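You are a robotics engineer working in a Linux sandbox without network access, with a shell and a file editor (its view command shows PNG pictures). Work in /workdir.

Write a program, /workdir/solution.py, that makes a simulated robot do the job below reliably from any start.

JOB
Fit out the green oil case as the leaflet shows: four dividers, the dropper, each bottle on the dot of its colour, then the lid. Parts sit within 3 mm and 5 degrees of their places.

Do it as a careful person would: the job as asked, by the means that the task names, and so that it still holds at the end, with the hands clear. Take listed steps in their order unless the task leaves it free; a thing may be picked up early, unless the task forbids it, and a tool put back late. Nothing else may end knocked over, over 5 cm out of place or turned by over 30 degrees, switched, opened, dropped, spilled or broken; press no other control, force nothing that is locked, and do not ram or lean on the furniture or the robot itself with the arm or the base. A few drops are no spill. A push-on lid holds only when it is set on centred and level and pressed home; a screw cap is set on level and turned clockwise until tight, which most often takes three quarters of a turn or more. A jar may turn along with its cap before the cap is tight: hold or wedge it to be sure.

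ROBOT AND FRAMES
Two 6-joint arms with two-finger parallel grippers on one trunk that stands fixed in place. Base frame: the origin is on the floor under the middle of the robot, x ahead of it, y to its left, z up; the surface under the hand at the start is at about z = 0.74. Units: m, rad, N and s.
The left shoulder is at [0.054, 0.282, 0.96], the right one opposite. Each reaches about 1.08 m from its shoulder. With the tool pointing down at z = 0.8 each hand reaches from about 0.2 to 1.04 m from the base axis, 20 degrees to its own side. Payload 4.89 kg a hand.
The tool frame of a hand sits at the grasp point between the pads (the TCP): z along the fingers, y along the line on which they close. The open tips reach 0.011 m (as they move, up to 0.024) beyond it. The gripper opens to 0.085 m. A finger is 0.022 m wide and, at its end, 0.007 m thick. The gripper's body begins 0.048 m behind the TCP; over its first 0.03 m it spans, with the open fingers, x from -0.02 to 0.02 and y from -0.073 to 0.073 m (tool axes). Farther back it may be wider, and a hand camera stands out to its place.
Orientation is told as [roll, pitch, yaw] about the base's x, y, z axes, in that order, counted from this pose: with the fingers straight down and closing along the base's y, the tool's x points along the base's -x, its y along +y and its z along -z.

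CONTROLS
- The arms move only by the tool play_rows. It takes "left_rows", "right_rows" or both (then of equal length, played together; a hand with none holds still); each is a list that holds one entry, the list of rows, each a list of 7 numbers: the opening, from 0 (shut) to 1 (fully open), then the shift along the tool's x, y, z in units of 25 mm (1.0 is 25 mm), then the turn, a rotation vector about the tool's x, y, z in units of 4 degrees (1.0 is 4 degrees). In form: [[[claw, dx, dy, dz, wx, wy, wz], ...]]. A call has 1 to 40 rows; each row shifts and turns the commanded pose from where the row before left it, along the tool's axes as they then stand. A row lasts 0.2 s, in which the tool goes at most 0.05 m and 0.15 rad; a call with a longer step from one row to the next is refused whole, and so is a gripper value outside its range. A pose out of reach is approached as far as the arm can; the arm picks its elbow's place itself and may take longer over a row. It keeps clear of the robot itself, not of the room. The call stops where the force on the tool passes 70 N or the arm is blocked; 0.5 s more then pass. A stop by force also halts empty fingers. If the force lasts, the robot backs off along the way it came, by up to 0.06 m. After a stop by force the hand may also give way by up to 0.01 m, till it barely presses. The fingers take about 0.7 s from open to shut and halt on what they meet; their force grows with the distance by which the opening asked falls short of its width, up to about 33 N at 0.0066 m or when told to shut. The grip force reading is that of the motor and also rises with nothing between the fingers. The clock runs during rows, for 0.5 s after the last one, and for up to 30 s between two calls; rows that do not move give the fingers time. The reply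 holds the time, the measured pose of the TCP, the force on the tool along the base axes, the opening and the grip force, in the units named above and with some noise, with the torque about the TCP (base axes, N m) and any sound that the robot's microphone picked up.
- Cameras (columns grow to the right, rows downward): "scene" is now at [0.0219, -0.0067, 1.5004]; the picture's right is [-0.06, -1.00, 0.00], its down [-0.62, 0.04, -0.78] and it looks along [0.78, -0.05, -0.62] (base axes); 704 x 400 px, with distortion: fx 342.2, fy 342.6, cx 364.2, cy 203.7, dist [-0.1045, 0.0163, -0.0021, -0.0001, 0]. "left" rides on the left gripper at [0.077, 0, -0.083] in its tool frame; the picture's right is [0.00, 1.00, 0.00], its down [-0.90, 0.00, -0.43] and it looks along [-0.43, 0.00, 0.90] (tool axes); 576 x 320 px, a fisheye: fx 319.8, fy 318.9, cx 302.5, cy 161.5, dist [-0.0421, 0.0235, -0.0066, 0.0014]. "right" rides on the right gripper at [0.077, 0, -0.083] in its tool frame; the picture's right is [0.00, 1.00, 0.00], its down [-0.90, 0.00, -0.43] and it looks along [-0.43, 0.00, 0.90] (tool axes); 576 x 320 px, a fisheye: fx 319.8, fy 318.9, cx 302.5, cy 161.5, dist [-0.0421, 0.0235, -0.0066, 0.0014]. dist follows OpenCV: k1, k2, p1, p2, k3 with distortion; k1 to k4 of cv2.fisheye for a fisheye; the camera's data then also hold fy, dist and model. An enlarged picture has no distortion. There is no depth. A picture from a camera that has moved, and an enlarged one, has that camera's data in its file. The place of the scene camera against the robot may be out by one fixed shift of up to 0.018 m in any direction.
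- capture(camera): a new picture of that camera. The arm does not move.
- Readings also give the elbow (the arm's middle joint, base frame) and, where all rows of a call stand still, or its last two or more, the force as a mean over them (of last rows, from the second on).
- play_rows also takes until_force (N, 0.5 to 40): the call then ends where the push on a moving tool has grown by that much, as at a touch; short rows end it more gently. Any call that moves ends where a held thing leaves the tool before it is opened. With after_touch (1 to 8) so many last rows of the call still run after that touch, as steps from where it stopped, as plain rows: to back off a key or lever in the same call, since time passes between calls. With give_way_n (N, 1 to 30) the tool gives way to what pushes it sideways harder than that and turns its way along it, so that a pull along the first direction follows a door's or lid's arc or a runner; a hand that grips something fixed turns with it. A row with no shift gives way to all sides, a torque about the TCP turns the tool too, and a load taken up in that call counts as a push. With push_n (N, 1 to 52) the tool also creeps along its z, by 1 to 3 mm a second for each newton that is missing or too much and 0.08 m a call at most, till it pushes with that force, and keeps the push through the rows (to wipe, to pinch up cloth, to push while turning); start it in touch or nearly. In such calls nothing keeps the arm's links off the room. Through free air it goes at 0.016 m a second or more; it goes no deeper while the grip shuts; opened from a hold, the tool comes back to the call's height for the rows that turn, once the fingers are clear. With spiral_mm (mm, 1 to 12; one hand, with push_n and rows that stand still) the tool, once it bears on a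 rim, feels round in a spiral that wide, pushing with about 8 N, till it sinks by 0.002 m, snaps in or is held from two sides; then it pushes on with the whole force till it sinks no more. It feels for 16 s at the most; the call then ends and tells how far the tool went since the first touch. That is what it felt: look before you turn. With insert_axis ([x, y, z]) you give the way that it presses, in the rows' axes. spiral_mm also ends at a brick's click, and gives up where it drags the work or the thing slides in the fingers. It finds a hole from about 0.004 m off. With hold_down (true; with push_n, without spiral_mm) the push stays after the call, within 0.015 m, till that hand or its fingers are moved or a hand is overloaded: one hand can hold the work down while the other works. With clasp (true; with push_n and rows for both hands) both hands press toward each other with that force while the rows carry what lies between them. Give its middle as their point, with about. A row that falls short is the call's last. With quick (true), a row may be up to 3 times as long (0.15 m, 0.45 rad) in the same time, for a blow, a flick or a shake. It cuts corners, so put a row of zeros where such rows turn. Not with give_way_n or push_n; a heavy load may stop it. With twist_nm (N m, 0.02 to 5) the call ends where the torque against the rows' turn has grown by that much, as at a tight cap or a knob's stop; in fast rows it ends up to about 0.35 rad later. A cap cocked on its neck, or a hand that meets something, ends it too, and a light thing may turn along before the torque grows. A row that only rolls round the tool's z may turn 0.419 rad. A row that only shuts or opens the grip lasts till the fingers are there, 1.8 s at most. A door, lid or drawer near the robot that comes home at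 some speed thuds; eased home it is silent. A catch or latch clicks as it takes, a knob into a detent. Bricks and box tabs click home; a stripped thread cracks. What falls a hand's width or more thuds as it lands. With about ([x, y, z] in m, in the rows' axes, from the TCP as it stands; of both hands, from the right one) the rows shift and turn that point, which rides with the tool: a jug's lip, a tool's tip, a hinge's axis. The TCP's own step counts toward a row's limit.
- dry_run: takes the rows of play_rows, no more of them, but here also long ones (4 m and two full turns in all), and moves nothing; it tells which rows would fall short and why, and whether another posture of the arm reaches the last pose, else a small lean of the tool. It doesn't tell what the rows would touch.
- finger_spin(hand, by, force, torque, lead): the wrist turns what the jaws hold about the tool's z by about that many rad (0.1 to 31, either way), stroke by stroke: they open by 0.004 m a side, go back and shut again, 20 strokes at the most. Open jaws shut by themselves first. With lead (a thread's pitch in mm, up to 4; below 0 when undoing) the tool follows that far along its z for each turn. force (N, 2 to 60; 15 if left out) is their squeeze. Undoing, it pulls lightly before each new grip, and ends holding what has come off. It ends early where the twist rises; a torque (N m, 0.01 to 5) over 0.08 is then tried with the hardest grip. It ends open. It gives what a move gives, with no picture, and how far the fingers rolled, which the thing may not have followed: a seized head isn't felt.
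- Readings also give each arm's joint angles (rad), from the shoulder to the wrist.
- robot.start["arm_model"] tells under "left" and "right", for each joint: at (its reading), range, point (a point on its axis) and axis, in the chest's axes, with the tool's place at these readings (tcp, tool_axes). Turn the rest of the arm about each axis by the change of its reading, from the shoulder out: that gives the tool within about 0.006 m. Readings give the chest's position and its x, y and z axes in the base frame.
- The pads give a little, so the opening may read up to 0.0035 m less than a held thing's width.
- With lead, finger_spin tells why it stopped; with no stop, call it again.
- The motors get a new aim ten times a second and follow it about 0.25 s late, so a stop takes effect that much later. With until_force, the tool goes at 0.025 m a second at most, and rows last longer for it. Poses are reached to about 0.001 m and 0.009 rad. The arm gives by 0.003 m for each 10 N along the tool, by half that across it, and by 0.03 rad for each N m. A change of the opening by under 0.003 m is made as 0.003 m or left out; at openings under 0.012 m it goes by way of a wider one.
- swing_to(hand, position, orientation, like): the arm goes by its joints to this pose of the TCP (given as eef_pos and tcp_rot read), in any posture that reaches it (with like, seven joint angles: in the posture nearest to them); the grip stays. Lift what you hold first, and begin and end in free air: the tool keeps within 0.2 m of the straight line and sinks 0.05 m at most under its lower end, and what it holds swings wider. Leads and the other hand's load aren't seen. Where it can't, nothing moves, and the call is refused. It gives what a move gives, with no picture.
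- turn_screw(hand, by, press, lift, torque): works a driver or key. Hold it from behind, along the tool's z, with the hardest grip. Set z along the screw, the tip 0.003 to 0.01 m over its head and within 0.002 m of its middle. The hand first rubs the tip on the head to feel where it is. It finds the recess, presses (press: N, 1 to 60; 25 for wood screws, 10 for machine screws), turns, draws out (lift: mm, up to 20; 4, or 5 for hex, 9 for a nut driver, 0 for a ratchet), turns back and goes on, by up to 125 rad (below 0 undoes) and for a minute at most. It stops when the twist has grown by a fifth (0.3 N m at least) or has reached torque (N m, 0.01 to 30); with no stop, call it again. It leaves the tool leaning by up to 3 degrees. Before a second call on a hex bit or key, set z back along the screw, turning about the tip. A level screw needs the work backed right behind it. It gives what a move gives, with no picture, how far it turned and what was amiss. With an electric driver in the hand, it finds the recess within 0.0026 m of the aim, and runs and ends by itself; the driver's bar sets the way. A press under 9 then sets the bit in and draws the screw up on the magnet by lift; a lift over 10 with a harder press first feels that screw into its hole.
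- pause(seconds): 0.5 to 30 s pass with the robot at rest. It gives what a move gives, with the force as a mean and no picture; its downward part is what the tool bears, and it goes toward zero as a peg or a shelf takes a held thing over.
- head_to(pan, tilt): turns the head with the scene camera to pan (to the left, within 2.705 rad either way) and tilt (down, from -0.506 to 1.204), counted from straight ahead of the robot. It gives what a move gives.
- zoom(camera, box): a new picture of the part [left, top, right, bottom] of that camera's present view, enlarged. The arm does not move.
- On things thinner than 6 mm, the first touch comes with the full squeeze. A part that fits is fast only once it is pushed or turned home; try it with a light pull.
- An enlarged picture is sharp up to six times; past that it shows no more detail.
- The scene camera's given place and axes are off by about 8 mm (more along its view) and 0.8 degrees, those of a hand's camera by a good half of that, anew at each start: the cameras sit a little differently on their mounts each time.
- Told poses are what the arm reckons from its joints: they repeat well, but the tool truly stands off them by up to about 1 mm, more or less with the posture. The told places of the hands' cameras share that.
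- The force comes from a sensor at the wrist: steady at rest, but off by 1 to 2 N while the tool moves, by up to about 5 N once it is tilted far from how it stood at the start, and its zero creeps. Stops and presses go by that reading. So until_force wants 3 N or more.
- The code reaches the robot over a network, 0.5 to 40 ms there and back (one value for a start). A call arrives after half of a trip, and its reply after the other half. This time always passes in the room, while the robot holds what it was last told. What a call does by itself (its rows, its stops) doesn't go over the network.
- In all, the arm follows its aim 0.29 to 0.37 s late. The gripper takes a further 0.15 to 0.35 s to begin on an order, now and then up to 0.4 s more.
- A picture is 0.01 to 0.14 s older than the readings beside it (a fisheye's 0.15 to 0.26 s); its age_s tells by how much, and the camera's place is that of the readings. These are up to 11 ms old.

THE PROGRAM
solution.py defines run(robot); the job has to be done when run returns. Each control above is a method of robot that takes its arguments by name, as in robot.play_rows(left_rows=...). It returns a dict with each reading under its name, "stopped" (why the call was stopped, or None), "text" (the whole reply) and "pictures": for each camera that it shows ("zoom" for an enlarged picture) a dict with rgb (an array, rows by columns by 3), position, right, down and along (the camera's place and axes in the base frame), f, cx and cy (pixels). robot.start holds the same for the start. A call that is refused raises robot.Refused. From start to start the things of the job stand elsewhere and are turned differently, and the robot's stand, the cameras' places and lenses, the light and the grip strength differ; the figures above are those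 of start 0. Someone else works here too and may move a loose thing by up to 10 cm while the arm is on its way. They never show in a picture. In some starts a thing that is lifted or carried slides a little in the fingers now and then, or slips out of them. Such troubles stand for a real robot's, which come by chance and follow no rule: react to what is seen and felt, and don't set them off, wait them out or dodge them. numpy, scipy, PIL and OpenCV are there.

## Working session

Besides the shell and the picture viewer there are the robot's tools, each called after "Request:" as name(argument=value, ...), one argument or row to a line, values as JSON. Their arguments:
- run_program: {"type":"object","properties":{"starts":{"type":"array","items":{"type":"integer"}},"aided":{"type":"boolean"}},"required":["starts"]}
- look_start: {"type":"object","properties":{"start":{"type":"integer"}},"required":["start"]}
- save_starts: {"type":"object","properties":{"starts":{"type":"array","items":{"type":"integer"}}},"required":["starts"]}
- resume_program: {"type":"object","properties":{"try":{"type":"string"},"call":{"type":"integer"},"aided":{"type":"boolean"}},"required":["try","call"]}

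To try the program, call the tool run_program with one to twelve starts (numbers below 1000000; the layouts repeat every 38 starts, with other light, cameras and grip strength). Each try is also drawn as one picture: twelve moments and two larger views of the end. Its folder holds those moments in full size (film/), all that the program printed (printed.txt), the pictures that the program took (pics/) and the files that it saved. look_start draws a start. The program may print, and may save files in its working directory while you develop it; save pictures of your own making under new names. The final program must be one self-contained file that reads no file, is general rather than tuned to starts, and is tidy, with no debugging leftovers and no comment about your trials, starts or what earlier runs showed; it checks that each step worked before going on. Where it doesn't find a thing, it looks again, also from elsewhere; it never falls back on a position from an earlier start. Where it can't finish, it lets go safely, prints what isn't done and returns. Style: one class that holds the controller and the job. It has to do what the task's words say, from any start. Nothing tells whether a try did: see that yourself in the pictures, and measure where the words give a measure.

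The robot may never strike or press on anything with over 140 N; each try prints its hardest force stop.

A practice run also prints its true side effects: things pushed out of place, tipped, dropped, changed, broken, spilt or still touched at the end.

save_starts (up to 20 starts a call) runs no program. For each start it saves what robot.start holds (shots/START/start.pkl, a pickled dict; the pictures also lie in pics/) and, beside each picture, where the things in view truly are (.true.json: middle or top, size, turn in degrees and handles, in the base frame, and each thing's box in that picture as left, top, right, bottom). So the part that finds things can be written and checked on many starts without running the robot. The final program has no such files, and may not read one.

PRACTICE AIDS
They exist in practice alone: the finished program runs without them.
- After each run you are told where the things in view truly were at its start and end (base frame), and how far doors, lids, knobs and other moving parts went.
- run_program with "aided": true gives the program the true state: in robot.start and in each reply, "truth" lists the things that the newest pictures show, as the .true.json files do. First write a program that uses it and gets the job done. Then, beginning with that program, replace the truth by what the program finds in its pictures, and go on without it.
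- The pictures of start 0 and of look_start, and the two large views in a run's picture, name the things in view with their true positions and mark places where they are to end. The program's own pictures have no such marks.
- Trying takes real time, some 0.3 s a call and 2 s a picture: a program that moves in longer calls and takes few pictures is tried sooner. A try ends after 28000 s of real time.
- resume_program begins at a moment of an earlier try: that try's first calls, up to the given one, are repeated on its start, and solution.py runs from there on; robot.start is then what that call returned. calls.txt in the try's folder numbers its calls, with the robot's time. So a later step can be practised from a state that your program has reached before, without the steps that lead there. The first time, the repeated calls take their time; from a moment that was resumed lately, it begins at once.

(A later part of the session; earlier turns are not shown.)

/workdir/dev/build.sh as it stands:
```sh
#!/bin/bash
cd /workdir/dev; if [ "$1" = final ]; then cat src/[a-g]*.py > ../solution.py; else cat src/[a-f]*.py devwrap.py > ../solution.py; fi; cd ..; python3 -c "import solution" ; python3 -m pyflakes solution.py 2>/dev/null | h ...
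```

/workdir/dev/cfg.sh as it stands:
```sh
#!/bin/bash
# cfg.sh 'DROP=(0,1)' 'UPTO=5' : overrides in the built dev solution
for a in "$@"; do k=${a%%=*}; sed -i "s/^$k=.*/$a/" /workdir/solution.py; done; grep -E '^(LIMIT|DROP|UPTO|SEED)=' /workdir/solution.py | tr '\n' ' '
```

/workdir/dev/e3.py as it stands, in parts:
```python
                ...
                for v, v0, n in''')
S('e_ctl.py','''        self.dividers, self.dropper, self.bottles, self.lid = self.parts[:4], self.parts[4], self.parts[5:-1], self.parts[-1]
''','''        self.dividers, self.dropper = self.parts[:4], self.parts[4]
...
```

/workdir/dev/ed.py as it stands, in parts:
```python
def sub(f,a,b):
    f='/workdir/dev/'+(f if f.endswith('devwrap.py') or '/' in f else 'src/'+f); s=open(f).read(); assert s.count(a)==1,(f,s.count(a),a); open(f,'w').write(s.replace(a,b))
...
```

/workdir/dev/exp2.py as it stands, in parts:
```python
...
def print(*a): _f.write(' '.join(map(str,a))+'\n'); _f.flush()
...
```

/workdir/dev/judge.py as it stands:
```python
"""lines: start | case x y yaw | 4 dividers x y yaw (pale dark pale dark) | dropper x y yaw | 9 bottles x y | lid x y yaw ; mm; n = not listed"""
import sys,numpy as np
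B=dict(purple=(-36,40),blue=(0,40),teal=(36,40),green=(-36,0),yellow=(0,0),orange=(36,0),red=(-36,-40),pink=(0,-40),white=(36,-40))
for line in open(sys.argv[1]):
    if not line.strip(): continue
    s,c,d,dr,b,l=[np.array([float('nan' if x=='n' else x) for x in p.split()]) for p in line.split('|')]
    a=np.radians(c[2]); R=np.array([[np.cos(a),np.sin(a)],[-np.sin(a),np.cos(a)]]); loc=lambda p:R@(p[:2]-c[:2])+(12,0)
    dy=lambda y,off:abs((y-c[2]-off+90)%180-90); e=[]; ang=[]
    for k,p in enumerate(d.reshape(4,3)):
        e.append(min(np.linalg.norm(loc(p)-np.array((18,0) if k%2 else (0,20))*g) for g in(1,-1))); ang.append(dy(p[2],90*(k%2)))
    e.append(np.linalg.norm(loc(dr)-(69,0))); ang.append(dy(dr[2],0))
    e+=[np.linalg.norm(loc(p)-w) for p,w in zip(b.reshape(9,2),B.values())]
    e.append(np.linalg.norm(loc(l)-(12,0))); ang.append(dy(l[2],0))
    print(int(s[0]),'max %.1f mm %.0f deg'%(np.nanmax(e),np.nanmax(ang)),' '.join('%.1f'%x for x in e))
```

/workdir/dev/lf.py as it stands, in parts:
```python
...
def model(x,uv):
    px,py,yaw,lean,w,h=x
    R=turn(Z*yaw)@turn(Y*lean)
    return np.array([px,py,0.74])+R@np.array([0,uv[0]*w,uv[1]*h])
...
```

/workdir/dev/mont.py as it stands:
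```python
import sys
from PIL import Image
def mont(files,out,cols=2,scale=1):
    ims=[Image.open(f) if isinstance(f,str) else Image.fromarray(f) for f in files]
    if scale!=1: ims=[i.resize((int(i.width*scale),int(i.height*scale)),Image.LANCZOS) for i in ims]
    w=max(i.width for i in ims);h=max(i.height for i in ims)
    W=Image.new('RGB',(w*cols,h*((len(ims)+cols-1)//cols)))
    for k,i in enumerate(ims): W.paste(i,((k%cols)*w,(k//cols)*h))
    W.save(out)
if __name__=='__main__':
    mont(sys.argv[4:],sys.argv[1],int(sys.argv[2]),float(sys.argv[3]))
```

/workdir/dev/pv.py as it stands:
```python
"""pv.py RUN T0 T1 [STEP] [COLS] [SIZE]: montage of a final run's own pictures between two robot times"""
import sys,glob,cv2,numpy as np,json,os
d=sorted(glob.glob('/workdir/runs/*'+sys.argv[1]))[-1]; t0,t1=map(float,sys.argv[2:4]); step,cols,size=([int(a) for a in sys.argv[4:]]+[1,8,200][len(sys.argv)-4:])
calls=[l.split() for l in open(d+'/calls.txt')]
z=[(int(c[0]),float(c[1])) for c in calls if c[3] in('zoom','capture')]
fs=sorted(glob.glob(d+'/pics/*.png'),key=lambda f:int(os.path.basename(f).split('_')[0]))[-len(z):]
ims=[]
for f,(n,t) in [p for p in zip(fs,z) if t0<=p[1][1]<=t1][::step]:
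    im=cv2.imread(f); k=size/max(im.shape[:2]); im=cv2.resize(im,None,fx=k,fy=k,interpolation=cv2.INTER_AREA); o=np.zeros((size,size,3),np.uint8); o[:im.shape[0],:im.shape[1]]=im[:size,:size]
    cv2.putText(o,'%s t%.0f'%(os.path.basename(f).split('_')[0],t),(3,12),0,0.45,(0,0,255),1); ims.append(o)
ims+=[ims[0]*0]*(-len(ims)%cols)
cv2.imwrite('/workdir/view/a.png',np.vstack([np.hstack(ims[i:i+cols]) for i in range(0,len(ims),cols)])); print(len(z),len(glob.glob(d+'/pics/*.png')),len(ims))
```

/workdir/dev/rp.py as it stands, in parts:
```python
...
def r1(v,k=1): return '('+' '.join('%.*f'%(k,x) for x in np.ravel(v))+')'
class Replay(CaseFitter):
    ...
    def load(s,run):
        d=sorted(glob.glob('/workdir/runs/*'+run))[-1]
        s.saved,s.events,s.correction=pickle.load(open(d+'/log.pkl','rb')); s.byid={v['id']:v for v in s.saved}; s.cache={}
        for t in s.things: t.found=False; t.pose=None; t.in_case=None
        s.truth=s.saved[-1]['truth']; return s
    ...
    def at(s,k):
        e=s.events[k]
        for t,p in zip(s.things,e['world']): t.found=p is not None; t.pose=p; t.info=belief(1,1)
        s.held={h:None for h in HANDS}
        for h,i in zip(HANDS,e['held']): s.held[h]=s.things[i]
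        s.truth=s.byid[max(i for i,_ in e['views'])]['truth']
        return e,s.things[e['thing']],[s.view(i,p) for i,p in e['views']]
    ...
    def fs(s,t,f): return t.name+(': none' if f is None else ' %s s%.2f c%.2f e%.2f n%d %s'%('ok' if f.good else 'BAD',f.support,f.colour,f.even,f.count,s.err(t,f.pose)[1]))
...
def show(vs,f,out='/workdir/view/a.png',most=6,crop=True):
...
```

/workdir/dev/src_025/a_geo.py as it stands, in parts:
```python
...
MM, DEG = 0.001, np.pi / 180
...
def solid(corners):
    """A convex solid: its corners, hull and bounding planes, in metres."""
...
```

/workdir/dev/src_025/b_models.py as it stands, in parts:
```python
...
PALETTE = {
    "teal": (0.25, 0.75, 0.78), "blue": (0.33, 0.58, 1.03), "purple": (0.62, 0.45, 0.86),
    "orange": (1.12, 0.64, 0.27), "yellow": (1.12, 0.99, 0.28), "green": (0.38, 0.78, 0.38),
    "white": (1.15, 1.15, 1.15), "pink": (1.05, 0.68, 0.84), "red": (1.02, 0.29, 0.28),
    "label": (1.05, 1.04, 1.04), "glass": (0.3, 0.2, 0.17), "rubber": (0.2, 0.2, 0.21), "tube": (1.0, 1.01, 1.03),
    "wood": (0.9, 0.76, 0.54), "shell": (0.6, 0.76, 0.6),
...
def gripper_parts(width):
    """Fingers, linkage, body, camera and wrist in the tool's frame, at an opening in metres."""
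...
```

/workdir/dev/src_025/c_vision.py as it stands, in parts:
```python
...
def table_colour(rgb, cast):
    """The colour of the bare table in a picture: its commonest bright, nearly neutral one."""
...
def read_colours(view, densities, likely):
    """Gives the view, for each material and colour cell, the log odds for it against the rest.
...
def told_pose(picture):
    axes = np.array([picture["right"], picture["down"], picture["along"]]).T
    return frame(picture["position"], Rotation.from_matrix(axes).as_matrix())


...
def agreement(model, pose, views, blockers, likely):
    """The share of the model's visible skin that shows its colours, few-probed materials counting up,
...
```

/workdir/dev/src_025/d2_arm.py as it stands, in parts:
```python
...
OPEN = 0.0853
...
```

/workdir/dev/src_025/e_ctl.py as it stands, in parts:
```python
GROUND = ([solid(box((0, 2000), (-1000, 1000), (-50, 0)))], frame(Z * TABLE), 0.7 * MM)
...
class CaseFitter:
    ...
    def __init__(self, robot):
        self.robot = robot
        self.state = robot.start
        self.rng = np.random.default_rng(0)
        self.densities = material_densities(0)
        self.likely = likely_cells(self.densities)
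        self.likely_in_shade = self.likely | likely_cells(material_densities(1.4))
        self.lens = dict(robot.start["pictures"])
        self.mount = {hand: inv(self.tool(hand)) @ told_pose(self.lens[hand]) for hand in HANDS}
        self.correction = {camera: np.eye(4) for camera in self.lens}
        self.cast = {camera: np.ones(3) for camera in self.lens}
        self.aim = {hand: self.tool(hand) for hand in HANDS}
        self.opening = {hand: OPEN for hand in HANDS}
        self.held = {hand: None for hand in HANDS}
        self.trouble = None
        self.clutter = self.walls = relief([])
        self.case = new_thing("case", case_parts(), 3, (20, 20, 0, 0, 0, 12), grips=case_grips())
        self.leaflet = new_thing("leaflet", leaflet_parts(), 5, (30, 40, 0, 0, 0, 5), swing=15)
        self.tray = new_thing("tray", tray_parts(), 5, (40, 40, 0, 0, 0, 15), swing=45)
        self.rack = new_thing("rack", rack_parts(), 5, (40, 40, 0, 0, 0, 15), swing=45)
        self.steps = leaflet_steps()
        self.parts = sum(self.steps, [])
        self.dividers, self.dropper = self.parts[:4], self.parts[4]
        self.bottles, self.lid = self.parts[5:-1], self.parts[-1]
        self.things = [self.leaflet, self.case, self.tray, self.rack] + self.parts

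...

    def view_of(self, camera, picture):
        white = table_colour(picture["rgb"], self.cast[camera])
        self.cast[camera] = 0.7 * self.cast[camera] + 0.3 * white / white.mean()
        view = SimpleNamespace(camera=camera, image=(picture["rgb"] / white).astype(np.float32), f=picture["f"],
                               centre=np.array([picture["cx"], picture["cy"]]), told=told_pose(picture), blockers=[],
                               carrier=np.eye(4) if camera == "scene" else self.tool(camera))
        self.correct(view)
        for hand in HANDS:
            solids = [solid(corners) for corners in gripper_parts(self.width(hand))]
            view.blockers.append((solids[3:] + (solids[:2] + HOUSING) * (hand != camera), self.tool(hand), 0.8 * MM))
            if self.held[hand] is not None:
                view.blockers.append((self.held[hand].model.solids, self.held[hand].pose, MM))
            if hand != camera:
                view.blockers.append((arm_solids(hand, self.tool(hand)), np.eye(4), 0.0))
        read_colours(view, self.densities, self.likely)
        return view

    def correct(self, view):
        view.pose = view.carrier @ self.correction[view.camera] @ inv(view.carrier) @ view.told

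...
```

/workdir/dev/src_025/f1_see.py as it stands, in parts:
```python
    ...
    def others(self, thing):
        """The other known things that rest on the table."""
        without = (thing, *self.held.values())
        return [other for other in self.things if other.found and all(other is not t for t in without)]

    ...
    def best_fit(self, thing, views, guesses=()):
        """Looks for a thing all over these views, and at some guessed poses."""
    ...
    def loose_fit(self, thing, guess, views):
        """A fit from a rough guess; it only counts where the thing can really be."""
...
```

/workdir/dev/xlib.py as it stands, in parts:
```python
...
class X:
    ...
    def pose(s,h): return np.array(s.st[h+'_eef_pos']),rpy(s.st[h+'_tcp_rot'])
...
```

View /workdir/view/a.png

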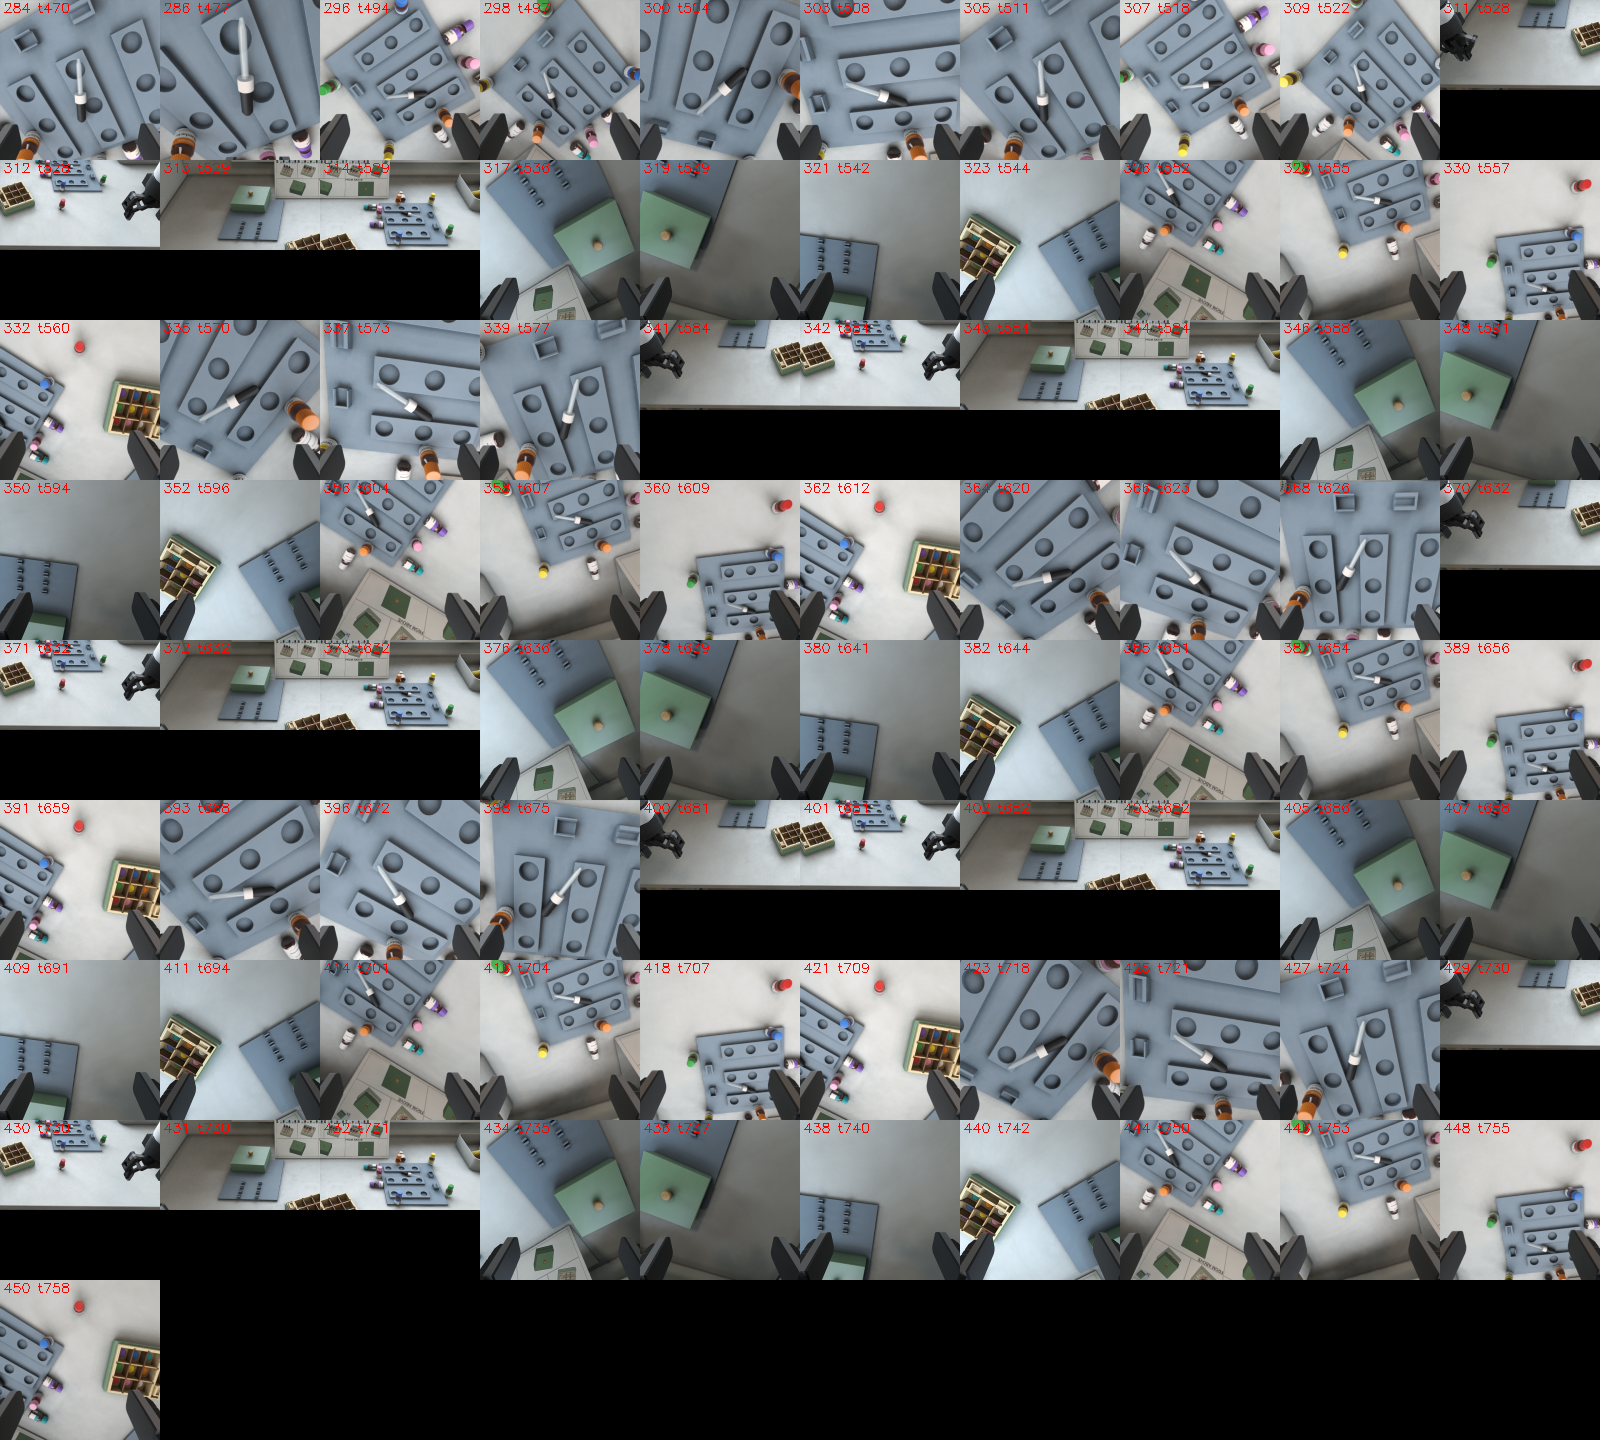

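```bash
cd /workdir; cp solution.py dev/final_025.py; dev/build.sh; dev/cfg.sh LIMIT=400 UPTO=5
```

```text
2067 solution.py
LIMIT=400 DROP=() UPTO=5 SEED=0 
```

Request:
run_program(
  starts=[117,114],
  aided=true,
)

```text
start 117: the program ran to its end; ended at 418 s after 222 calls; force stops 0; side effects: none; picture: runs/026_start117/film.png
truly, at the start (base frame, m): oil case middle [0.785, -0.039, 0.764], turned 114.0 degrees; pale divider middle [0.739, 0.247, 0.763], turned -90.0 degrees; dark divider middle [0.793, 0.247, 0.763], turned -90.0 degrees; pale divider middle [0.712, 0.247, 0.763], turned -90.0 degrees; dark divider middle [0.766, 0.247, 0.763], turned -90.0 degrees; glass dropper middle [0.822, -0.325, 0.764], turned -23.0 degrees; lavender bottle middle [0.793, -0.17, 0.752], turned 0.0 degrees; eucalyptus bottle middle [0.692, -0.241, 0.777], turned 121.0 degrees; tea tree bottle middle [0.91, -0.154, 0.752], turned -179.0 degrees; peppermint bottle middle [0.738, -0.454, 0.77], turned -163.0 degrees; lemon bottle middle [0.938, -0.439, 0.777], turned -115.0 degrees; mandarin bottle middle [0.928, -0.283, 0.777], turned -57.0 degrees; clove bottle middle [0.582, -0.218, 0.77], turned 63.0 degrees; geranium bottle middle [0.852, -0.187, 0.77], turned -68.0 degrees; frankincense bottle middle [0.992, -0.315, 0.753], turned -90.0 degrees; oil case lid middle [0.934, 0.273, 0.78], turned -93.0 degrees
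truly, at the end (base frame, m): oil case middle [0.63, 0.001, 0.764], turned 114.0 degrees; pale divider middle [0.653, -0.002, 0.761], turned -66.0 degrees; dark divider middle [0.643, -0.027, 0.761], turned 24.0 degrees; pale divider middle [0.617, -0.019, 0.761], turned -66.0 degrees; dark divider middle [0.628, 0.006, 0.761], turned -156.0 degrees; glass dropper middle [0.608, 0.054, 0.786], turned 115.0 degrees; lavender bottle middle [0.793, -0.17, 0.752], turned 0.0 degrees; eucalyptus bottle middle [0.692, -0.241, 0.777], turned 121.0 degrees; tea tree bottle middle [0.91, -0.154, 0.752], turned -179.0 degrees; peppermint bottle middle [0.738, -0.454, 0.77], turned -163.0 degrees; lemon bottle middle [0.938, -0.439, 0.777], turned -115.0 degrees; mandarin bottle middle [0.928, -0.283, 0.777], turned -57.0 degrees; clove bottle middle [0.582, -0.218, 0.77], turned 63.0 degrees; geranium bottle middle [0.852, -0.187, 0.77], turned -68.0 degrees; frankincense bottle middle [0.992, -0.315, 0.753], turned -90.0 degrees; oil case lid middle [0.934, 0.273, 0.78], turned -93.0 degrees
Not in place: teal bottle, blue bottle, purple bottle, orange bottle, yellow bottle, green bottle, white bottle, pink bottle, red bottle, lid. Last trouble: None.

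start 114: the program ran to its end; ended at 357 s after 193 calls; force stops 0; side effects: none; picture: runs/026_start114/film.png
truly, at the start (base frame, m): oil case middle [0.833, -0.025, 0.764], turned -144.0 degrees; pale divider middle [0.769, 0.259, 0.763], turned -93.0 degrees; dark divider middle [0.823, 0.256, 0.763], turned -93.0 degrees; pale divider middle [0.742, 0.26, 0.763], turned -93.0 degrees; dark divider middle [0.796, 0.257, 0.763], turned -93.0 degrees; glass dropper middle [0.974, -0.424, 0.756], turned 79.0 degrees; lavender bottle middle [0.863, -0.139, 0.753], turned -6.0 degrees; eucalyptus bottle middle [0.746, -0.309, 0.777], turned -171.0 degrees; tea tree bottle middle [0.949, -0.38, 0.777], turned -113.0 degrees; peppermint bottle middle [0.641, -0.26, 0.77], turned 43.0 degrees; lemon bottle middle [0.888, -0.426, 0.777], turned -40.0 degrees; mandarin bottle middle [0.833, -0.294, 0.777], turned 139.0 degrees; clove bottle middle [0.686, -0.406, 0.77], turned 13.0 degrees; geranium bottle middle [1.05, -0.337, 0.752], turned 86.0 degrees; frankincense bottle middle [0.995, -0.222, 0.777], turned 122.0 degrees; oil case lid middle [0.927, 0.328, 0.78], turned -176.0 degrees
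truly, at the end (base frame, m): oil case middle [0.634, -0.001, 0.764], turned -144.0 degrees; pale divider middle [0.632, 0.022, 0.761], turned -144.0 degrees; dark divider middle [0.659, 0.016, 0.761], turned 126.0 degrees; pale divider middle [0.656, -0.01, 0.761], turned -144.0 degrees; dark divider middle [0.63, -0.005, 0.761], turned 126.0 degrees; glass dropper middle [0.587, -0.034, 0.786], turned -144.0 degrees; lavender bottle middle [0.863, -0.139, 0.753], turned -6.0 degrees; eucalyptus bottle middle [0.746, -0.309, 0.777], turned -171.0 degrees; tea tree bottle middle [0.949, -0.38, 0.777], turned -113.0 degrees; peppermint bottle middle [0.641, -0.26, 0.77], turned 43.0 degrees; lemon bottle middle [0.888, -0.426, 0.777], turned -40.0 degrees; mandarin bottle middle [0.833, -0.294, 0.777], turned 139.0 degrees; clove bottle middle [0.686, -0.406, 0.77], turned 13.0 degrees; geranium bottle middle [1.05, -0.337, 0.752], turned 86.0 degrees; frankincense bottle middle [0.995, -0.222, 0.777], turned 122.0 degrees; oil case lid middle [0.927, 0.328, 0.78], turned -176.0 degrees
Not in place: teal bottle, blue bottle, purple bottle, orange bottle, yellow bottle, green bottle, white bottle, pink bottle, red bottle, lid. Last trouble: None.
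```

```bash
cd /workdir/dev; cat ../runs/025_start117/pics/300_zoom.json | head -c 900; echo; grep -n -A28 "install dropper" ../runs/026_start117/log.txt | cut -c1-160 | head -60; grep -A28 "install dropper" ../runs/026_start114/log.txt | cut -c1-160 | head -40
```

```text
{"position": [0.8221, -0.2508, 0.9568], "right": [0.948, 0.3181, 0.0004], "down": [0.2937, -0.8757, 0.3831], "along": [0.1222, -0.3632, -0.9237], "f": 546.1, "cx": 291.3, "cy": 327.0, "age_s": 0.203}
139:[195 t360 cpu71] install dropper
140- [195 t360 cpu71] inspect dropper
141-   search dropper #288 ok s0.86 c0.94 n537 at(0.822 -0.326 0.763) err(0.2 -0.8 -0.8) tilt 1.1/9
142-   track tray #301 ok s0.68 c1.00 n885 at(0.815 -0.295 0.739)
143- [202 t375 cpu75] plan dropper
144-   move cost 28 seat
145- [202 t375 cpu75] take dropper 
146-   way right cost 12+34 open 34 lean 75 w 16 q (1 59 52 14 -9 113)
147-   track dropper #302 ok s0.91 c0.66 n172 at(0.822 -0.325 0.764) err(0.2 -0.5 -0.5) tilt 0.8/9
148-   align (0.1 0.0 0.0) (0.1 -0.0 0.1) x0 (0.1 0.0 0.0) (0.1 -0.0 0.1)
149- [209 t395 cpu75] seat right 
150-   track case #303 ok s0.71 c1.00 n603 at(0.631 0.000 0.764) err(0.7 -0.7 0.1) tilt 0.2/0 dyaw 0.2
151-   held #308 s0.69 c0.98 n192 slip (0.3 -0.1 -0.3) (0.3 -0.3 -0.2) at(0.604 0.051 0.867) err(-0.9 -0.2 -0.3) tilt 0.5/2
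152-   align (-2.1 -1.1 0.0) (-0.1 -0.0 0.3) x2 (0.0 0.3 0.1) (-0.1 -0.0 0.3)
153-   touch -0.5 (0.0 1.2 0.6)
154-   track case #311 ok s0.76 c0.97 n1238 at(0.630 0.000 0.764) err(0.4 -0.6 0.1) tilt 0.2/0 dyaw 0.2
155-   check #312 dropper SEATED s0.83 c1.00 n167 off (0.3 -0.8 0.0) 0.5deg at(0.607 0.053 0.786) err(-0.6 -0.7 0.0) tilt 0.4/0
156-END 222 418.3 ['teal bottle', 'blue bottle', 'purple bottle', 'orange bottle', 'yellow bottle', 'green bottle', 'white bottle', 'pink bottle', 'red bottle',
157-TRUE pa1.0 pa0.2 da0.7 da1.0 dr1.5 te364.5(-279.5 -232.7 -24.0) bl234.3(-234.3 1.8 1.0) pu212.8(-174.5 -119.4 -24.0) or433.9(-404.7 -156.7 1.0) ye525.3(-515
[167 t306 cpu56] install dropper
 [167 t306 cpu56] inspect dropper
   search dropper #252 ok s0.71 c0.99 n347 at(0.974 -0.424 0.755) err(-0.2 -0.2 -1.2) tilt 2.7/9
   track tray #255 ok s0.71 c1.00 n180 at(0.870 -0.285 0.739)
   track teal bottle #256 ok s0.85 c0.92 n405 at(0.949 -0.380 0.777) err(-0.4 -0.2 -0.2) tilt 0.3/0
   track yellow bottle #257 ok s0.83 c0.83 n349 at(0.888 -0.426 0.776) err(0.0 -0.1 -0.8) tilt 0.1/0
 [172 t318 cpu57] plan dropper
   move cost 306 seat
 [172 t318 cpu57] take dropper 
   way right cost 219+34 open 21 lean 90 w 16 q (-12 75 22 3 11 -1)
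   track dropper #258 ok s0.79 c0.99 n153 at(0.974 -0.424 0.755) err(-0.1 0.2 -1.0) tilt 3.1/9
   align (-0.6 0.2 0.0) (0.1 -0.1 0.2) x1 (-0.6 0.2 0.0) (0.1 -0.1 0.2)
 [180 t333 cpu57] seat right 
   track case #259 ok s0.82 c0.95 n506 at(0.634 -0.001 0.764) err(-0.1 0.2 -0.0) tilt 0.2/0 dyaw 0.2
   held #264 s0.78 c0.96 n241 slip (-0.1 0.9 -0.6) (-0.1 -2.5 -0.3) at(0.588 -0.037 0.866) err(-0.5 -0.6 -0.4) tilt 2.4/19
   align (0.3 0.7 0.0) (0.1 0.0 -0.1) x2 (-0.7 -0.2 0.0) (0.1 0.0 -0.1)
   touch -0.2 (0.3 -0.5 0.6)
   track case #267 ok s0.82 c0.97 n1223 at(0.634 -0.001 0.764) err(-0.2 -0.0 -0.0) tilt 0.2/0 dyaw 0.2
   check #268 dropper SEATED s0.79 c1.00 n203 off (0.3 -0.5 -0.1) 0.3deg at(0.587 -0.035 0.786) err(-0.1 -0.7 -0.3) tilt 0.1/21
END 193 356.7 ['teal bottle', 'blue bottle', 'purple bottle', 'orange bottle', 'yellow bottle', 'green bottle', 'white bottle', 'pink bottle', 'red bottle', 'li
TRUE pa0.6 pa0.2 da1.0 da1.0 dr0.9 te455.2(-56.1 451.8 1.0) bl293.5(102.4 275.0 1.0) pu215.0(-56.2 206.2 -23.0) or354.2(-12.8 354.0 1.0) ye496.3(56.3 493.1 1.0)
```

```bash
cd /workdir/dev; cat > fv.py <<'EOF'
"""views from a FINAL run's pics, with world and corrections from a dev run of the same start"""
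from rp import *
import json
class FinalReplay(Replay):
    def pics(s,run):
        s.dir=sorted(glob.glob('/workdir/runs/*'+run))[-1]+'/pics/'
        s.mnt={p['camera']:inv(p['carrier'])@p['told'] for p in s.saved if p['camera']!='scene'}
        s.cast={c:np.mean([p['white']/p['white'].mean() for p in s.saved if p['camera']==c],0) for c in('scene','left','right')}
        return s
    def pic(s,n,camera,width=OPEN):
        j=json.load(open(s.dir+'%03d_zoom.json'%n)); rgb=cv2.imread(s.dir+'%03d_zoom.png'%n)[...,::-1].copy(); told=told_pose(j)
        v=SimpleNamespace(id=n,rgb=rgb,camera=camera,image=(rgb/table_colour(rgb,s.cast[camera])).astype(np.float32),f=j['f'],centre=np.array([j['cx'],j['cy']]),told=told,blockers=[])
        v.carrier=np.eye(4)
        if camera!='scene':
            v.carrier=s.carrier(n,camera,told)
            v.blockers.append(([solid(c) for c in gripper_parts(width)][3:],v.carrier,0.8*MM))
        s.correct(v); read_colours(v,s.densities,s.likely); return v
    def carrier(s,n,camera,told): return told@inv(s.mnt[camera])
EOF
cat > t8.py <<'EOF'
from fv import *
s=FinalReplay().load('026_start117').pics('025_start117')
# is the zoom's frame the camera's own?
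ms=[inv(p['carrier'])@p['told'] for p in s.saved if p['camera']=='right']; print(np.ptp(ms,axis=0).max())
e,t,_=s.at(301); d=s.dropper; d.lost=1
far=[s.pic(n,'right') for n in (296,298)]
f=s.best_fit(d,far); print(s.fs(d,f),r1(f.pose[:3,3],4),r1(f.pose[:3,2],2)); d.pose=f.pose
for ns in ((300,303,305),(335,337,339),(364,366,368)):
    vs=[s.pic(n,'right') for n in ns]
    print('white',[r1(table_colour(v.rgb,s.cast['right']),0) for v in vs])
    g=s.loose_fit(d,d.pose,vs); print(' loose',s.fs(d,g),r1(g.pose[:3,3],4),r1(g.pose[:3,2],2))
    g=s.best_fit(d,vs,[d.pose]); print(' best',s.fs(d,g))
g=s.loose_fit(d,d.pose,vs); show(vs,g)
print([r1(table_colour(v.rgb,s.cast['right']),0) for v in far])
EOF
./py t8.py
```

```text
0.004210009933987137
dropper ok s0.77 c1.00 e0.31 n361 err(27.0 -4.2 -6.5) !! tilt 2.0/9 (0.8490 -0.3292 0.7575) (0.47 0.88 -0.03)
white ['(164 167 169)', '(161 172 180)', '(171 174 174)']
 loose dropper ok s0.82 c0.99 e0.27 n537 err(27.1 -4.3 -7.5) !! tilt 2.6/9 (0.8491 -0.3293 0.7565) (0.47 0.88 -0.04)
 best dropper ok s0.81 c0.99 e0.28 n537 err(27.0 -4.3 -7.5) !! tilt 2.6/9
white ['(170 173 173)', '(191 194 195)', '(165 167 167)']
 loose dropper ok s0.82 c0.99 e0.25 n529 err(27.2 -4.3 -7.3) !! tilt 3.1/9 (0.8492 -0.3293 0.7567) (0.47 0.88 -0.05)
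 best dropper ok s0.82 c1.00 e0.24 n533 err(27.1 -4.3 -7.2) !! tilt 3.1/9
white ['(164 167 167)', '(169 174 176)', '(160 164 166)']
 loose dropper ok s0.81 c0.99 e0.28 n537 err(27.3 -4.3 -7.6) !! tilt 2.8/9 (0.8493 -0.3293 0.7564) (0.47 0.88 -0.05)
 best dropper ok s0.81 c1.00 e0.27 n538 err(27.2 -4.3 -7.4) !! tilt 2.8/9
['(195 197 196)', '(185 186 185)']
```

View /workdir/view/a.png

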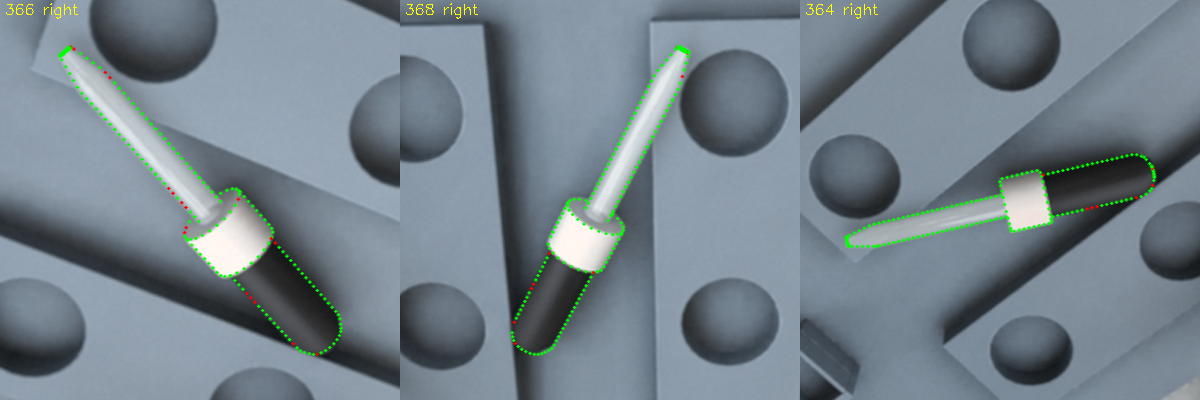

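```bash
cd /workdir/dev; cat > t9.py <<'EOF'
from fv import *
s=FinalReplay().load('026_start117').pics('025_start117')
e,t,_=s.at(301); d=s.dropper; d.lost=1
cast=s.cast['right'].copy(); print('mean cast',r1(cast,3)); V={}
for n in (282,284,286,296,298,300,303,305,307,309,326,328,330,332,335,337,339):
    if not os.path.exists(s.dir+'%03d_zoom.png'%n): continue
    s.cast['right']=cast; v=s.pic(n,'right'); w=table_colour(v.rgb,cast); cast=0.7*cast+0.3*w/w.mean(); V[n]=v
    print(n,r1(w,0),r1(cast,3))
for ns in ((296,298),(300,303,305),(307,309),(335,337,339)):
    vs=[V[n] for n in ns]
    for rep in range(3):
        g=s.best_fit(d,vs,[d.pose]*(len(ns)==3)); print(ns,' best',s.fs(d,g))
    if ns==(296,298): d.pose=g.pose
EOF
./py t9.py; sed -n 275,310p ../runs/025_start117/calls.txt | tr '\n' ';'
```

```text
mean cast (0.994 1.005 1.001)
282 (136 146 157) (0.974 1.004 1.022)
284 (134 149 162) (0.953 1.003 1.043)
286 (125 139 152) (0.939 1.003 1.058)
296 (144 158 171) (0.931 1.002 1.067)
298 (133 146 160) (0.924 1.002 1.074)
300 (123 137 150) (0.917 1.002 1.081)
303 (140 155 169) (0.913 1.002 1.085)
305 (129 143 156) (0.910 1.002 1.088)
307 (146 161 175) (0.909 1.002 1.089)
309 (145 160 175) (0.909 1.001 1.090)
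326 (134 148 162) (0.907 1.002 1.092)
328 (141 156 170) (0.907 1.002 1.092)
330 (150 164 178) (0.909 1.001 1.090)
332 (153 169 184) (0.908 1.001 1.091)
335 (124 138 151) (0.906 1.001 1.092)
337 (143 158 172) (0.906 1.001 1.093)
339 (125 139 152) (0.905 1.002 1.094)
(296, 298)  best dropper ok s0.79 c0.53 e0.23 n353 err(27.2 -4.2 -7.4) !! tilt 2.0/9
(296, 298)  best dropper: none
(296, 298)  best dropper ok s0.40 c0.75 e0.40 n343 err(43.1 50.7 3.8) !! tilt 4.5/9
(300, 303, 305)  best dropper: none
(300, 303, 305)  best dropper: none
(300, 303, 305)  best dropper: none
(307, 309)  best dropper: none
(307, 309)  best dropper ok s0.40 c0.75 e0.38 n351 err(47.0 -8.2 -2.4) !! tilt 1.7/9
(307, 309)  best dropper ok s0.40 c0.77 e0.41 n341 err(46.6 50.1 -4.5) !! tilt 1.9/9
(335, 337, 339)  best dropper ok s0.50 c0.98 e0.39 n106 err(-32.4 109.1 -1.6) !! tilt 2.1/9
(335, 337, 339)  best dropper ok s0.43 c0.71 e0.43 n272 err(49.0 117.6 -7.3) !! tilt 1.5/9
(335, 337, 339)  best dropper ok s0.50 c0.98 e0.33 n102 err(-34.9 105.7 1.4) !! tilt 7.1/9
275 536.5 s play_rows;276 536.5 s zoom;277 539.3 s play_rows;278 539.3 s zoom;279 541.8 s play_rows;280 541.8 s zoom;281 544.2 s play_rows;282 544.3 s zoom;283 547.5 s play_rows;284 551.9 s play_rows;285 551.9 s zoom;286 554.7 s play_rows;287 554.8 s zoom;288 557.2 s play_rows;289 557.3 s zoom;290 559.8 s play_rows;291 559.8 s zoom;292 570.1 s play_rows;293 570.2 s zoom;294 573.4 s play_rows;295 573.4 s zoom;296 576.7 s play_rows;297 576.7 s zoom;298 584.0 s play_rows;299 584.0 s zoom;300 584.1 s zoom;301 584.2 s zoom;302 584.2 s zoom;303 588.3 s play_rows;304 588.3 s zoom;305 591.2 s play_rows;306 591.2 s zoom;307 593.7 s play_rows;308 593.7 s zoom;309 596.2 s play_rows;310 596.2 s zoom;
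```

```bash
cd /workdir/dev; cat > wb.py <<'EOF'
import pickle,glob,numpy as np
np.set_printoptions(precision=3,suppress=True,linewidth=200)
for d in sorted(glob.glob('/workdir/runs/02[346]_*')):
    saved=pickle.load(open(d+'/log.pkl','rb'))[0]; out=d.split('/')[-1]
    for c in('scene','left','right'):
        t=np.array([p['white']/p['white'].mean() for p in saved if p['camera']==c]); ref=np.median(t[:9],0); b=(t[:,2]-t[:,0]-ref[2]+ref[0])/2
        out+=' | %s n%d ref%+.3f first9 %+.3f..%+.3f all %+.3f..%+.3f >.05:%d'%(c[0],len(t),(ref[2]-ref[0])/2,b[:9].min(),b[:9].max(),b.min(),b.max(),(b>0.05).sum())
    print(out)
EOF
python3 wb.py
```

```text
023_start12 | s n41 ref+0.012 first9 -0.016..+0.024 all -0.016..+0.024 >.05:0 | l n87 ref+0.031 first9 -0.022..+0.008 all -0.024..+0.021 >.05:0 | r n100 ref-0.005 first9 -0.004..+0.013 all -0.018..+0.036 >.05:0
023_start15 | s n47 ref-0.056 first9 -0.009..+0.017 all -0.009..+0.017 >.05:0 | l n55 ref-0.032 first9 -0.020..+0.004 all -0.028..+0.091 >.05:1 | r n122 ref-0.050 first9 -0.017..+0.007 all -0.022..+0.062 >.05:1
023_start20 | s n39 ref+0.059 first9 -0.034..+0.004 all -0.034..+0.007 >.05:0 | l n57 ref+0.039 first9 -0.043..+0.005 all -0.048..+0.012 >.05:0 | r n97 ref+0.032 first9 -0.006..+0.004 all -0.010..+0.099 >.05:2
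023_start24 | s n41 ref+0.001 first9 -0.027..+0.005 all -0.027..+0.005 >.05:0 | l n69 ref-0.019 first9 -0.023..+0.009 all -0.026..+0.029 >.05:0 | r n80 ref+0.008 first9 -0.010..+0.010 all -0.032..+0.096 >.05:1
023_start27 | s n42 ref-0.049 first9 -0.011..+0.002 all -0.011..+0.002 >.05:0 | l n82 ref-0.037 first9 -0.011..+0.002 all -0.043..+0.008 >.05:0 | r n76 ref-0.025 first9 -0.002..+0.004 all -0.011..+0.008 >.05:0
023_start31 | s n70 ref-0.005 first9 -0.016..+0.005 all -0.016..+0.012 >.05:0 | l n38 ref-0.003 first9 -0.013..+0.006 all -0.013..+0.015 >.05:0 | r n146 ref-0.016 first9 -0.006..+0.011 all -0.011..+0.029 >.05:0
023_start34 | s n49 ref-0.024 first9 -0.048..+0.012 all -0.050..+0.012 >.05:0 | l n73 ref-0.036 first9 -0.051..+0.010 all -0.054..+0.060 >.05:8 | r n99 ref-0.032 first9 -0.027..+0.013 all -0.047..+0.080 >.05:1
023_start37 | s n47 ref-0.003 first9 -0.034..+0.008 all -0.034..+0.009 >.05:0 | l n105 ref-0.013 first9 -0.031..+0.002 all -0.045..+0.028 >.05:0 | r n106 ref-0.014 first9 -0.006..+0.012 all -0.007..+0.101 >.05:1
024_start102 | s n41 ref-0.027 first9 -0.040..+0.014 all -0.040..+0.014 >.05:0 | l n39 ref-0.054 first9 -0.046..+0.009 all -0.046..+0.059 >.05:2 | r n77 ref-0.025 first9 -0.012..+0.015 all -0.032..+0.098 >.05:2
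024_start104 | s n39 ref+0.006 first9 -0.020..+0.005 all -0.020..+0.007 >.05:0 | l n43 ref+0.005 first9 -0.022..+0.009 all -0.022..+0.017 >.05:0 | r n84 ref-0.037 first9 -0.002..+0.011 all -0.013..+0.105 >.05:2
024_start105 | s n37 ref-0.031 first9 -0.017..+0.004 all -0.017..+0.004 >.05:0 | l n43 ref+0.037 first9 -0.023..+0.003 all -0.025..+0.010 >.05:0 | r n67 ref-0.027 first9 -0.006..+0.003 all -0.006..+0.009 >.05:0
024_start108 | s n41 ref+0.003 first9 -0.019..+0.009 all -0.019..+0.009 >.05:0 | l n43 ref+0.037 first9 -0.013..+0.009 all -0.023..+0.016 >.05:0 | r n72 ref+0.028 first9 -0.005..+0.013 all -0.024..+0.026 >.05:0
024_start109 | s n38 ref+0.069 first9 -0.050..+0.004 all -0.050..+0.004 >.05:0 | l n39 ref+0.045 first9 -0.046..+0.006 all -0.046..+0.013 >.05:0 | r n66 ref+0.078 first9 -0.007..+0.007 all -0.028..+0.019 >.05:0
024_start111 | s n37 ref+0.093 first9 -0.018..+0.006 all -0.018..+0.008 >.05:0 | l n42 ref+0.011 first9 -0.024..+0.006 all -0.026..+0.018 >.05:0 | r n65 ref+0.030 first9 -0.011..+0.009 all -0.020..+0.106 >.05:1
024_start84 | s n37 ref+0.026 first9 -0.015..+0.005 all -0.015..+0.005 >.05:0 | l n50 ref+0.010 first9 -0.022..+0.006 all -0.036..+0.011 >.05:0 | r n80 ref-0.027 first9 -0.005..+0.007 all -0.020..+0.097 >.05:2
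024_start85 | s n46 ref-0.039 first9 -0.008..+0.012 all -0.008..+0.024 >.05:0 | l n64 ref-0.040 first9 -0.010..+0.009 all -0.011..+0.031 >.05:0 | r n58 ref-0.045 first9 -0.011..+0.009 all -0.019..+0.099 >.05:2
024_start90 | s n38 ref+0.044 first9 -0.038..+0.004 all -0.038..+0.006 >.05:0 | l n48 ref-0.010 first9 -0.037..+0.004 all -0.046..+0.013 >.05:0 | r n54 ref-0.028 first9 -0.002..+0.004 all -0.026..+0.089 >.05:2
024_start93 | s n39 ref-0.010 first9 -0.013..+0.008 all -0.013..+0.008 >.05:0 | l n65 ref+0.014 first9 -0.016..+0.003 all -0.016..+0.015 >.05:0 | r n59 ref-0.014 first9 -0.003..+0.006 all -0.014..+0.010 >.05:0
024_start98 | s n38 ref+0.044 first9 -0.018..+0.008 all -0.018..+0.008 >.05:0 | l n51 ref-0.014 first9 -0.026..+0.008 all -0.026..+0.021 >.05:0 | r n59 ref+0.019 first9 -0.005..+0.011 all -0.013..+0.024 >.05:0
024_start99 | s n39 ref-0.019 first9 -0.021..+0.010 all -0.021..+0.010 >.05:0 | l n80 ref-0.084 first9 -0.021..+0.005 all -0.021..+0.067 >.05:1 | r n65 ref-0.003 first9 -0.004..+0.009 all -0.022..+0.098 >.05:2
026_start114 | s n21 ref-0.015 first9 -0.037..+0.006 all -0.037..+0.006 >.05:0 | l n29 ref+0.011 first9 -0.050..+0.006 all -0.050..+0.014 >.05:0 | r n19 ref+0.008 first9 -0.011..+0.007 all -0.011..+0.014 >.05:0
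026_start117 | s n23 ref+0.022 first9 -0.020..+0.005 all -0.020..+0.005 >.05:0 | l n35 ref+0.051 first9 -0.067..+0.007 all -0.068..+0.010 >.05:0 | r n24 ref-0.007 first9 -0.008..+0.006 all -0.008..+0.107 >.05:2
```

```bash
cd /workdir/dev; cat > e4.py <<'EOF'
from ed import *
sub('e_ctl.py','self.cast = {camera: np.ones(3) for camera in self.lens}','self.casts = {camera: [np.ones(3)] for camera in self.lens}')
sub('e_ctl.py','''    def view_of(self, camera, picture):
        white = table_colour(picture["rgb"], self.cast[camera])
        self.cast[camera] = 0.7 * self.cast[camera] + 0.3 * white / white.mean()
''','''    def white_of(self, camera, rgb):
        """The table's colour in a picture. A camera's first pictures, which show much of the table, fix its cast."""
        cast = np.median(self.casts[camera], 0)
        white = table_colour(rgb, cast)
        if len(self.casts[camera]) < 10:
            self.casts[camera].append(white / white.mean())
            return white
        # What looks like the table may be a mat that fills the picture.
        return min(white, white / PALETTE["mat"], key=lambda colour: norm(colour / colour.mean() - cast))

    def view_of(self, camera, picture):
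        white = self.white_of(camera, picture["rgb"])
''')
EOF
./py e4.py; cat > wb2.py <<'EOF'
from rp import *
import copy
s=Replay(); ims=[]
for d in sorted(glob.glob('/workdir/runs/02[346]_*')):
    s.load(d.split('/')[-1]); s.casts={c:[np.ones(3)] for c in s.casts}; new={}; ch=[]
    for p in s.saved:
        w=s.white_of(p['camera'],cv2.imdecode(p['png'],1)); new[p['id']]=w
        r=w/p['white']
        if abs(np.log(r)).max()>0.06: ch.append(p['id'])
    out=[]
    for id in ch:
        p=s.byid[id]; w=new[id]; ref=np.median(s.casts[p['camera']],0); t=w/w.mean()-ref
        ev=[k for k,e in enumerate(s.events) if e['good'] and e['support']>0.62 and id in [i for i,_ in e['views']] and e['thing']<19 and '!!' not in e['err'] and e['count']>60]
        ev=list({s.events[k]['thing']:k for k in ev}.values())[:4]; res=[]
        for k in ev:
            e,th,vs=s.at(k); v=[x for x in vs if x.id==id][0]; c=[]
            for white in (p['white'],w):
                v.image=(v.rgb/white).astype(np.float32); read_colours(v,s.densities,s.likely)
                c.append(agreement(th.model,e['pose'],[v],[GROUND]+[(o.model.solids,o.pose,0.7*MM) for o in s.others(th)],s.likely)[0])
            res.append('%s %.2f>%.2f'%(th.name[:5],*c))
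        print(d.split('/')[-1],id,p['camera'][0],'x%.2f'%(w.mean()/p['white'].mean()),'tint %+.3f'%((t[2]-t[0])/2),'; '.join(res),flush=True)
EOF
./py wb2.py
```

```text
023_start15 255 l x1.42 tint -0.021 dark  1.00>1.00
023_start15 293 r x1.41 tint -0.052 dropp 0.97>0.92
023_start20 380 r x1.42 tint -0.015 purpl 0.49>0.73
023_start20 540 r x1.41 tint -0.013 pink  0.66>0.71
023_start24 382 r x1.40 tint -0.017 purpl 0.58>0.85
023_start34 502 r x1.10 tint +0.002 white 0.91>0.92; tray 0.97>0.99
023_start34 504 r x1.40 tint -0.036 white 0.51>0.85
023_start34 629 l x1.16 tint -0.056 
023_start34 631 l x1.18 tint -0.043 
023_start34 633 l x1.18 tint -0.055 
023_start34 635 l x1.21 tint -0.052 
023_start34 642 l x1.18 tint -0.055 
023_start34 644 l x1.18 tint -0.051 
023_start34 646 l x1.14 tint -0.036 
023_start34 653 l x0.94 tint -0.018 leafl 0.98>0.99; case 1.00>1.00; tray 1.00>1.00; lid 0.92>0.96
023_start34 655 l x1.22 tint -0.051 leafl 1.00>1.00; case 1.00>1.00; tray 1.00>1.00; lid 0.30>0.99
023_start34 685 l x1.06 tint +0.039 lid 0.71>0.73
023_start37 461 r x1.41 tint -0.015 purpl 0.67>0.83
024_start102 150 l x1.45 tint -0.044 dark  0.97>1.00
024_start102 404 r x1.10 tint +0.001 white 0.95>0.93; tray 0.98>0.97; pink  0.81>0.77
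024_start102 406 r x1.44 tint -0.040 white 0.17>0.86
024_start102 426 r x1.14 tint +0.021 pink  0.88>0.91; tray 0.99>0.99
024_start102 428 r x1.16 tint +0.011 pink  0.86>0.84; tray 0.98>0.97
024_start102 430 r x1.40 tint -0.021 pink  0.15>0.68
024_start102 481 l x1.16 tint -0.054 lid 0.88>0.99; rack 0.77>0.99
024_start102 483 l x1.21 tint -0.045 lid 0.41>1.00; rack 0.34>1.00
024_start102 485 l x1.21 tint -0.052 lid 0.60>0.97
024_start104 232 r x1.42 tint -0.014 teal  0.61>0.83
024_start104 282 r x1.41 tint -0.011 purpl 0.41>0.86
024_start109 147 l x1.12 tint -0.045 dark  1.00>1.00
024_start109 352 r x1.05 tint +0.006 white 0.86>0.86
024_start111 255 r x1.38 tint -0.024 purpl 0.50>0.83
024_start84 379 r x1.41 tint -0.025 yello 0.81>0.54
024_start84 396 r x1.49 tint -0.046 yello 0.80>0.40
024_start85 299 r x1.40 tint -0.015 teal  0.73>0.89
024_start85 412 r x1.41 tint -0.018 yello 0.66>0.91
024_start90 197 r x1.41 tint -0.025 teal  0.74>0.84
024_start90 249 r x1.08 tint +0.034 purpl 0.85>0.93
024_start99 281 l x1.35 tint -0.034 dark  1.00>1.00
024_start99 377 r x1.41 tint -0.017 purpl 0.61>0.85
024_start99 402 r x1.40 tint -0.018 orang 0.40>0.88
026_start117 176 l x0.95 tint +0.011 dark  1.00>1.00
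026_start117 202 r x1.10 tint +0.019 dropp 0.84>0.98; tray 0.96>0.99
026_start117 204 r x1.10 tint +0.055 dropp 0.30>0.86
```

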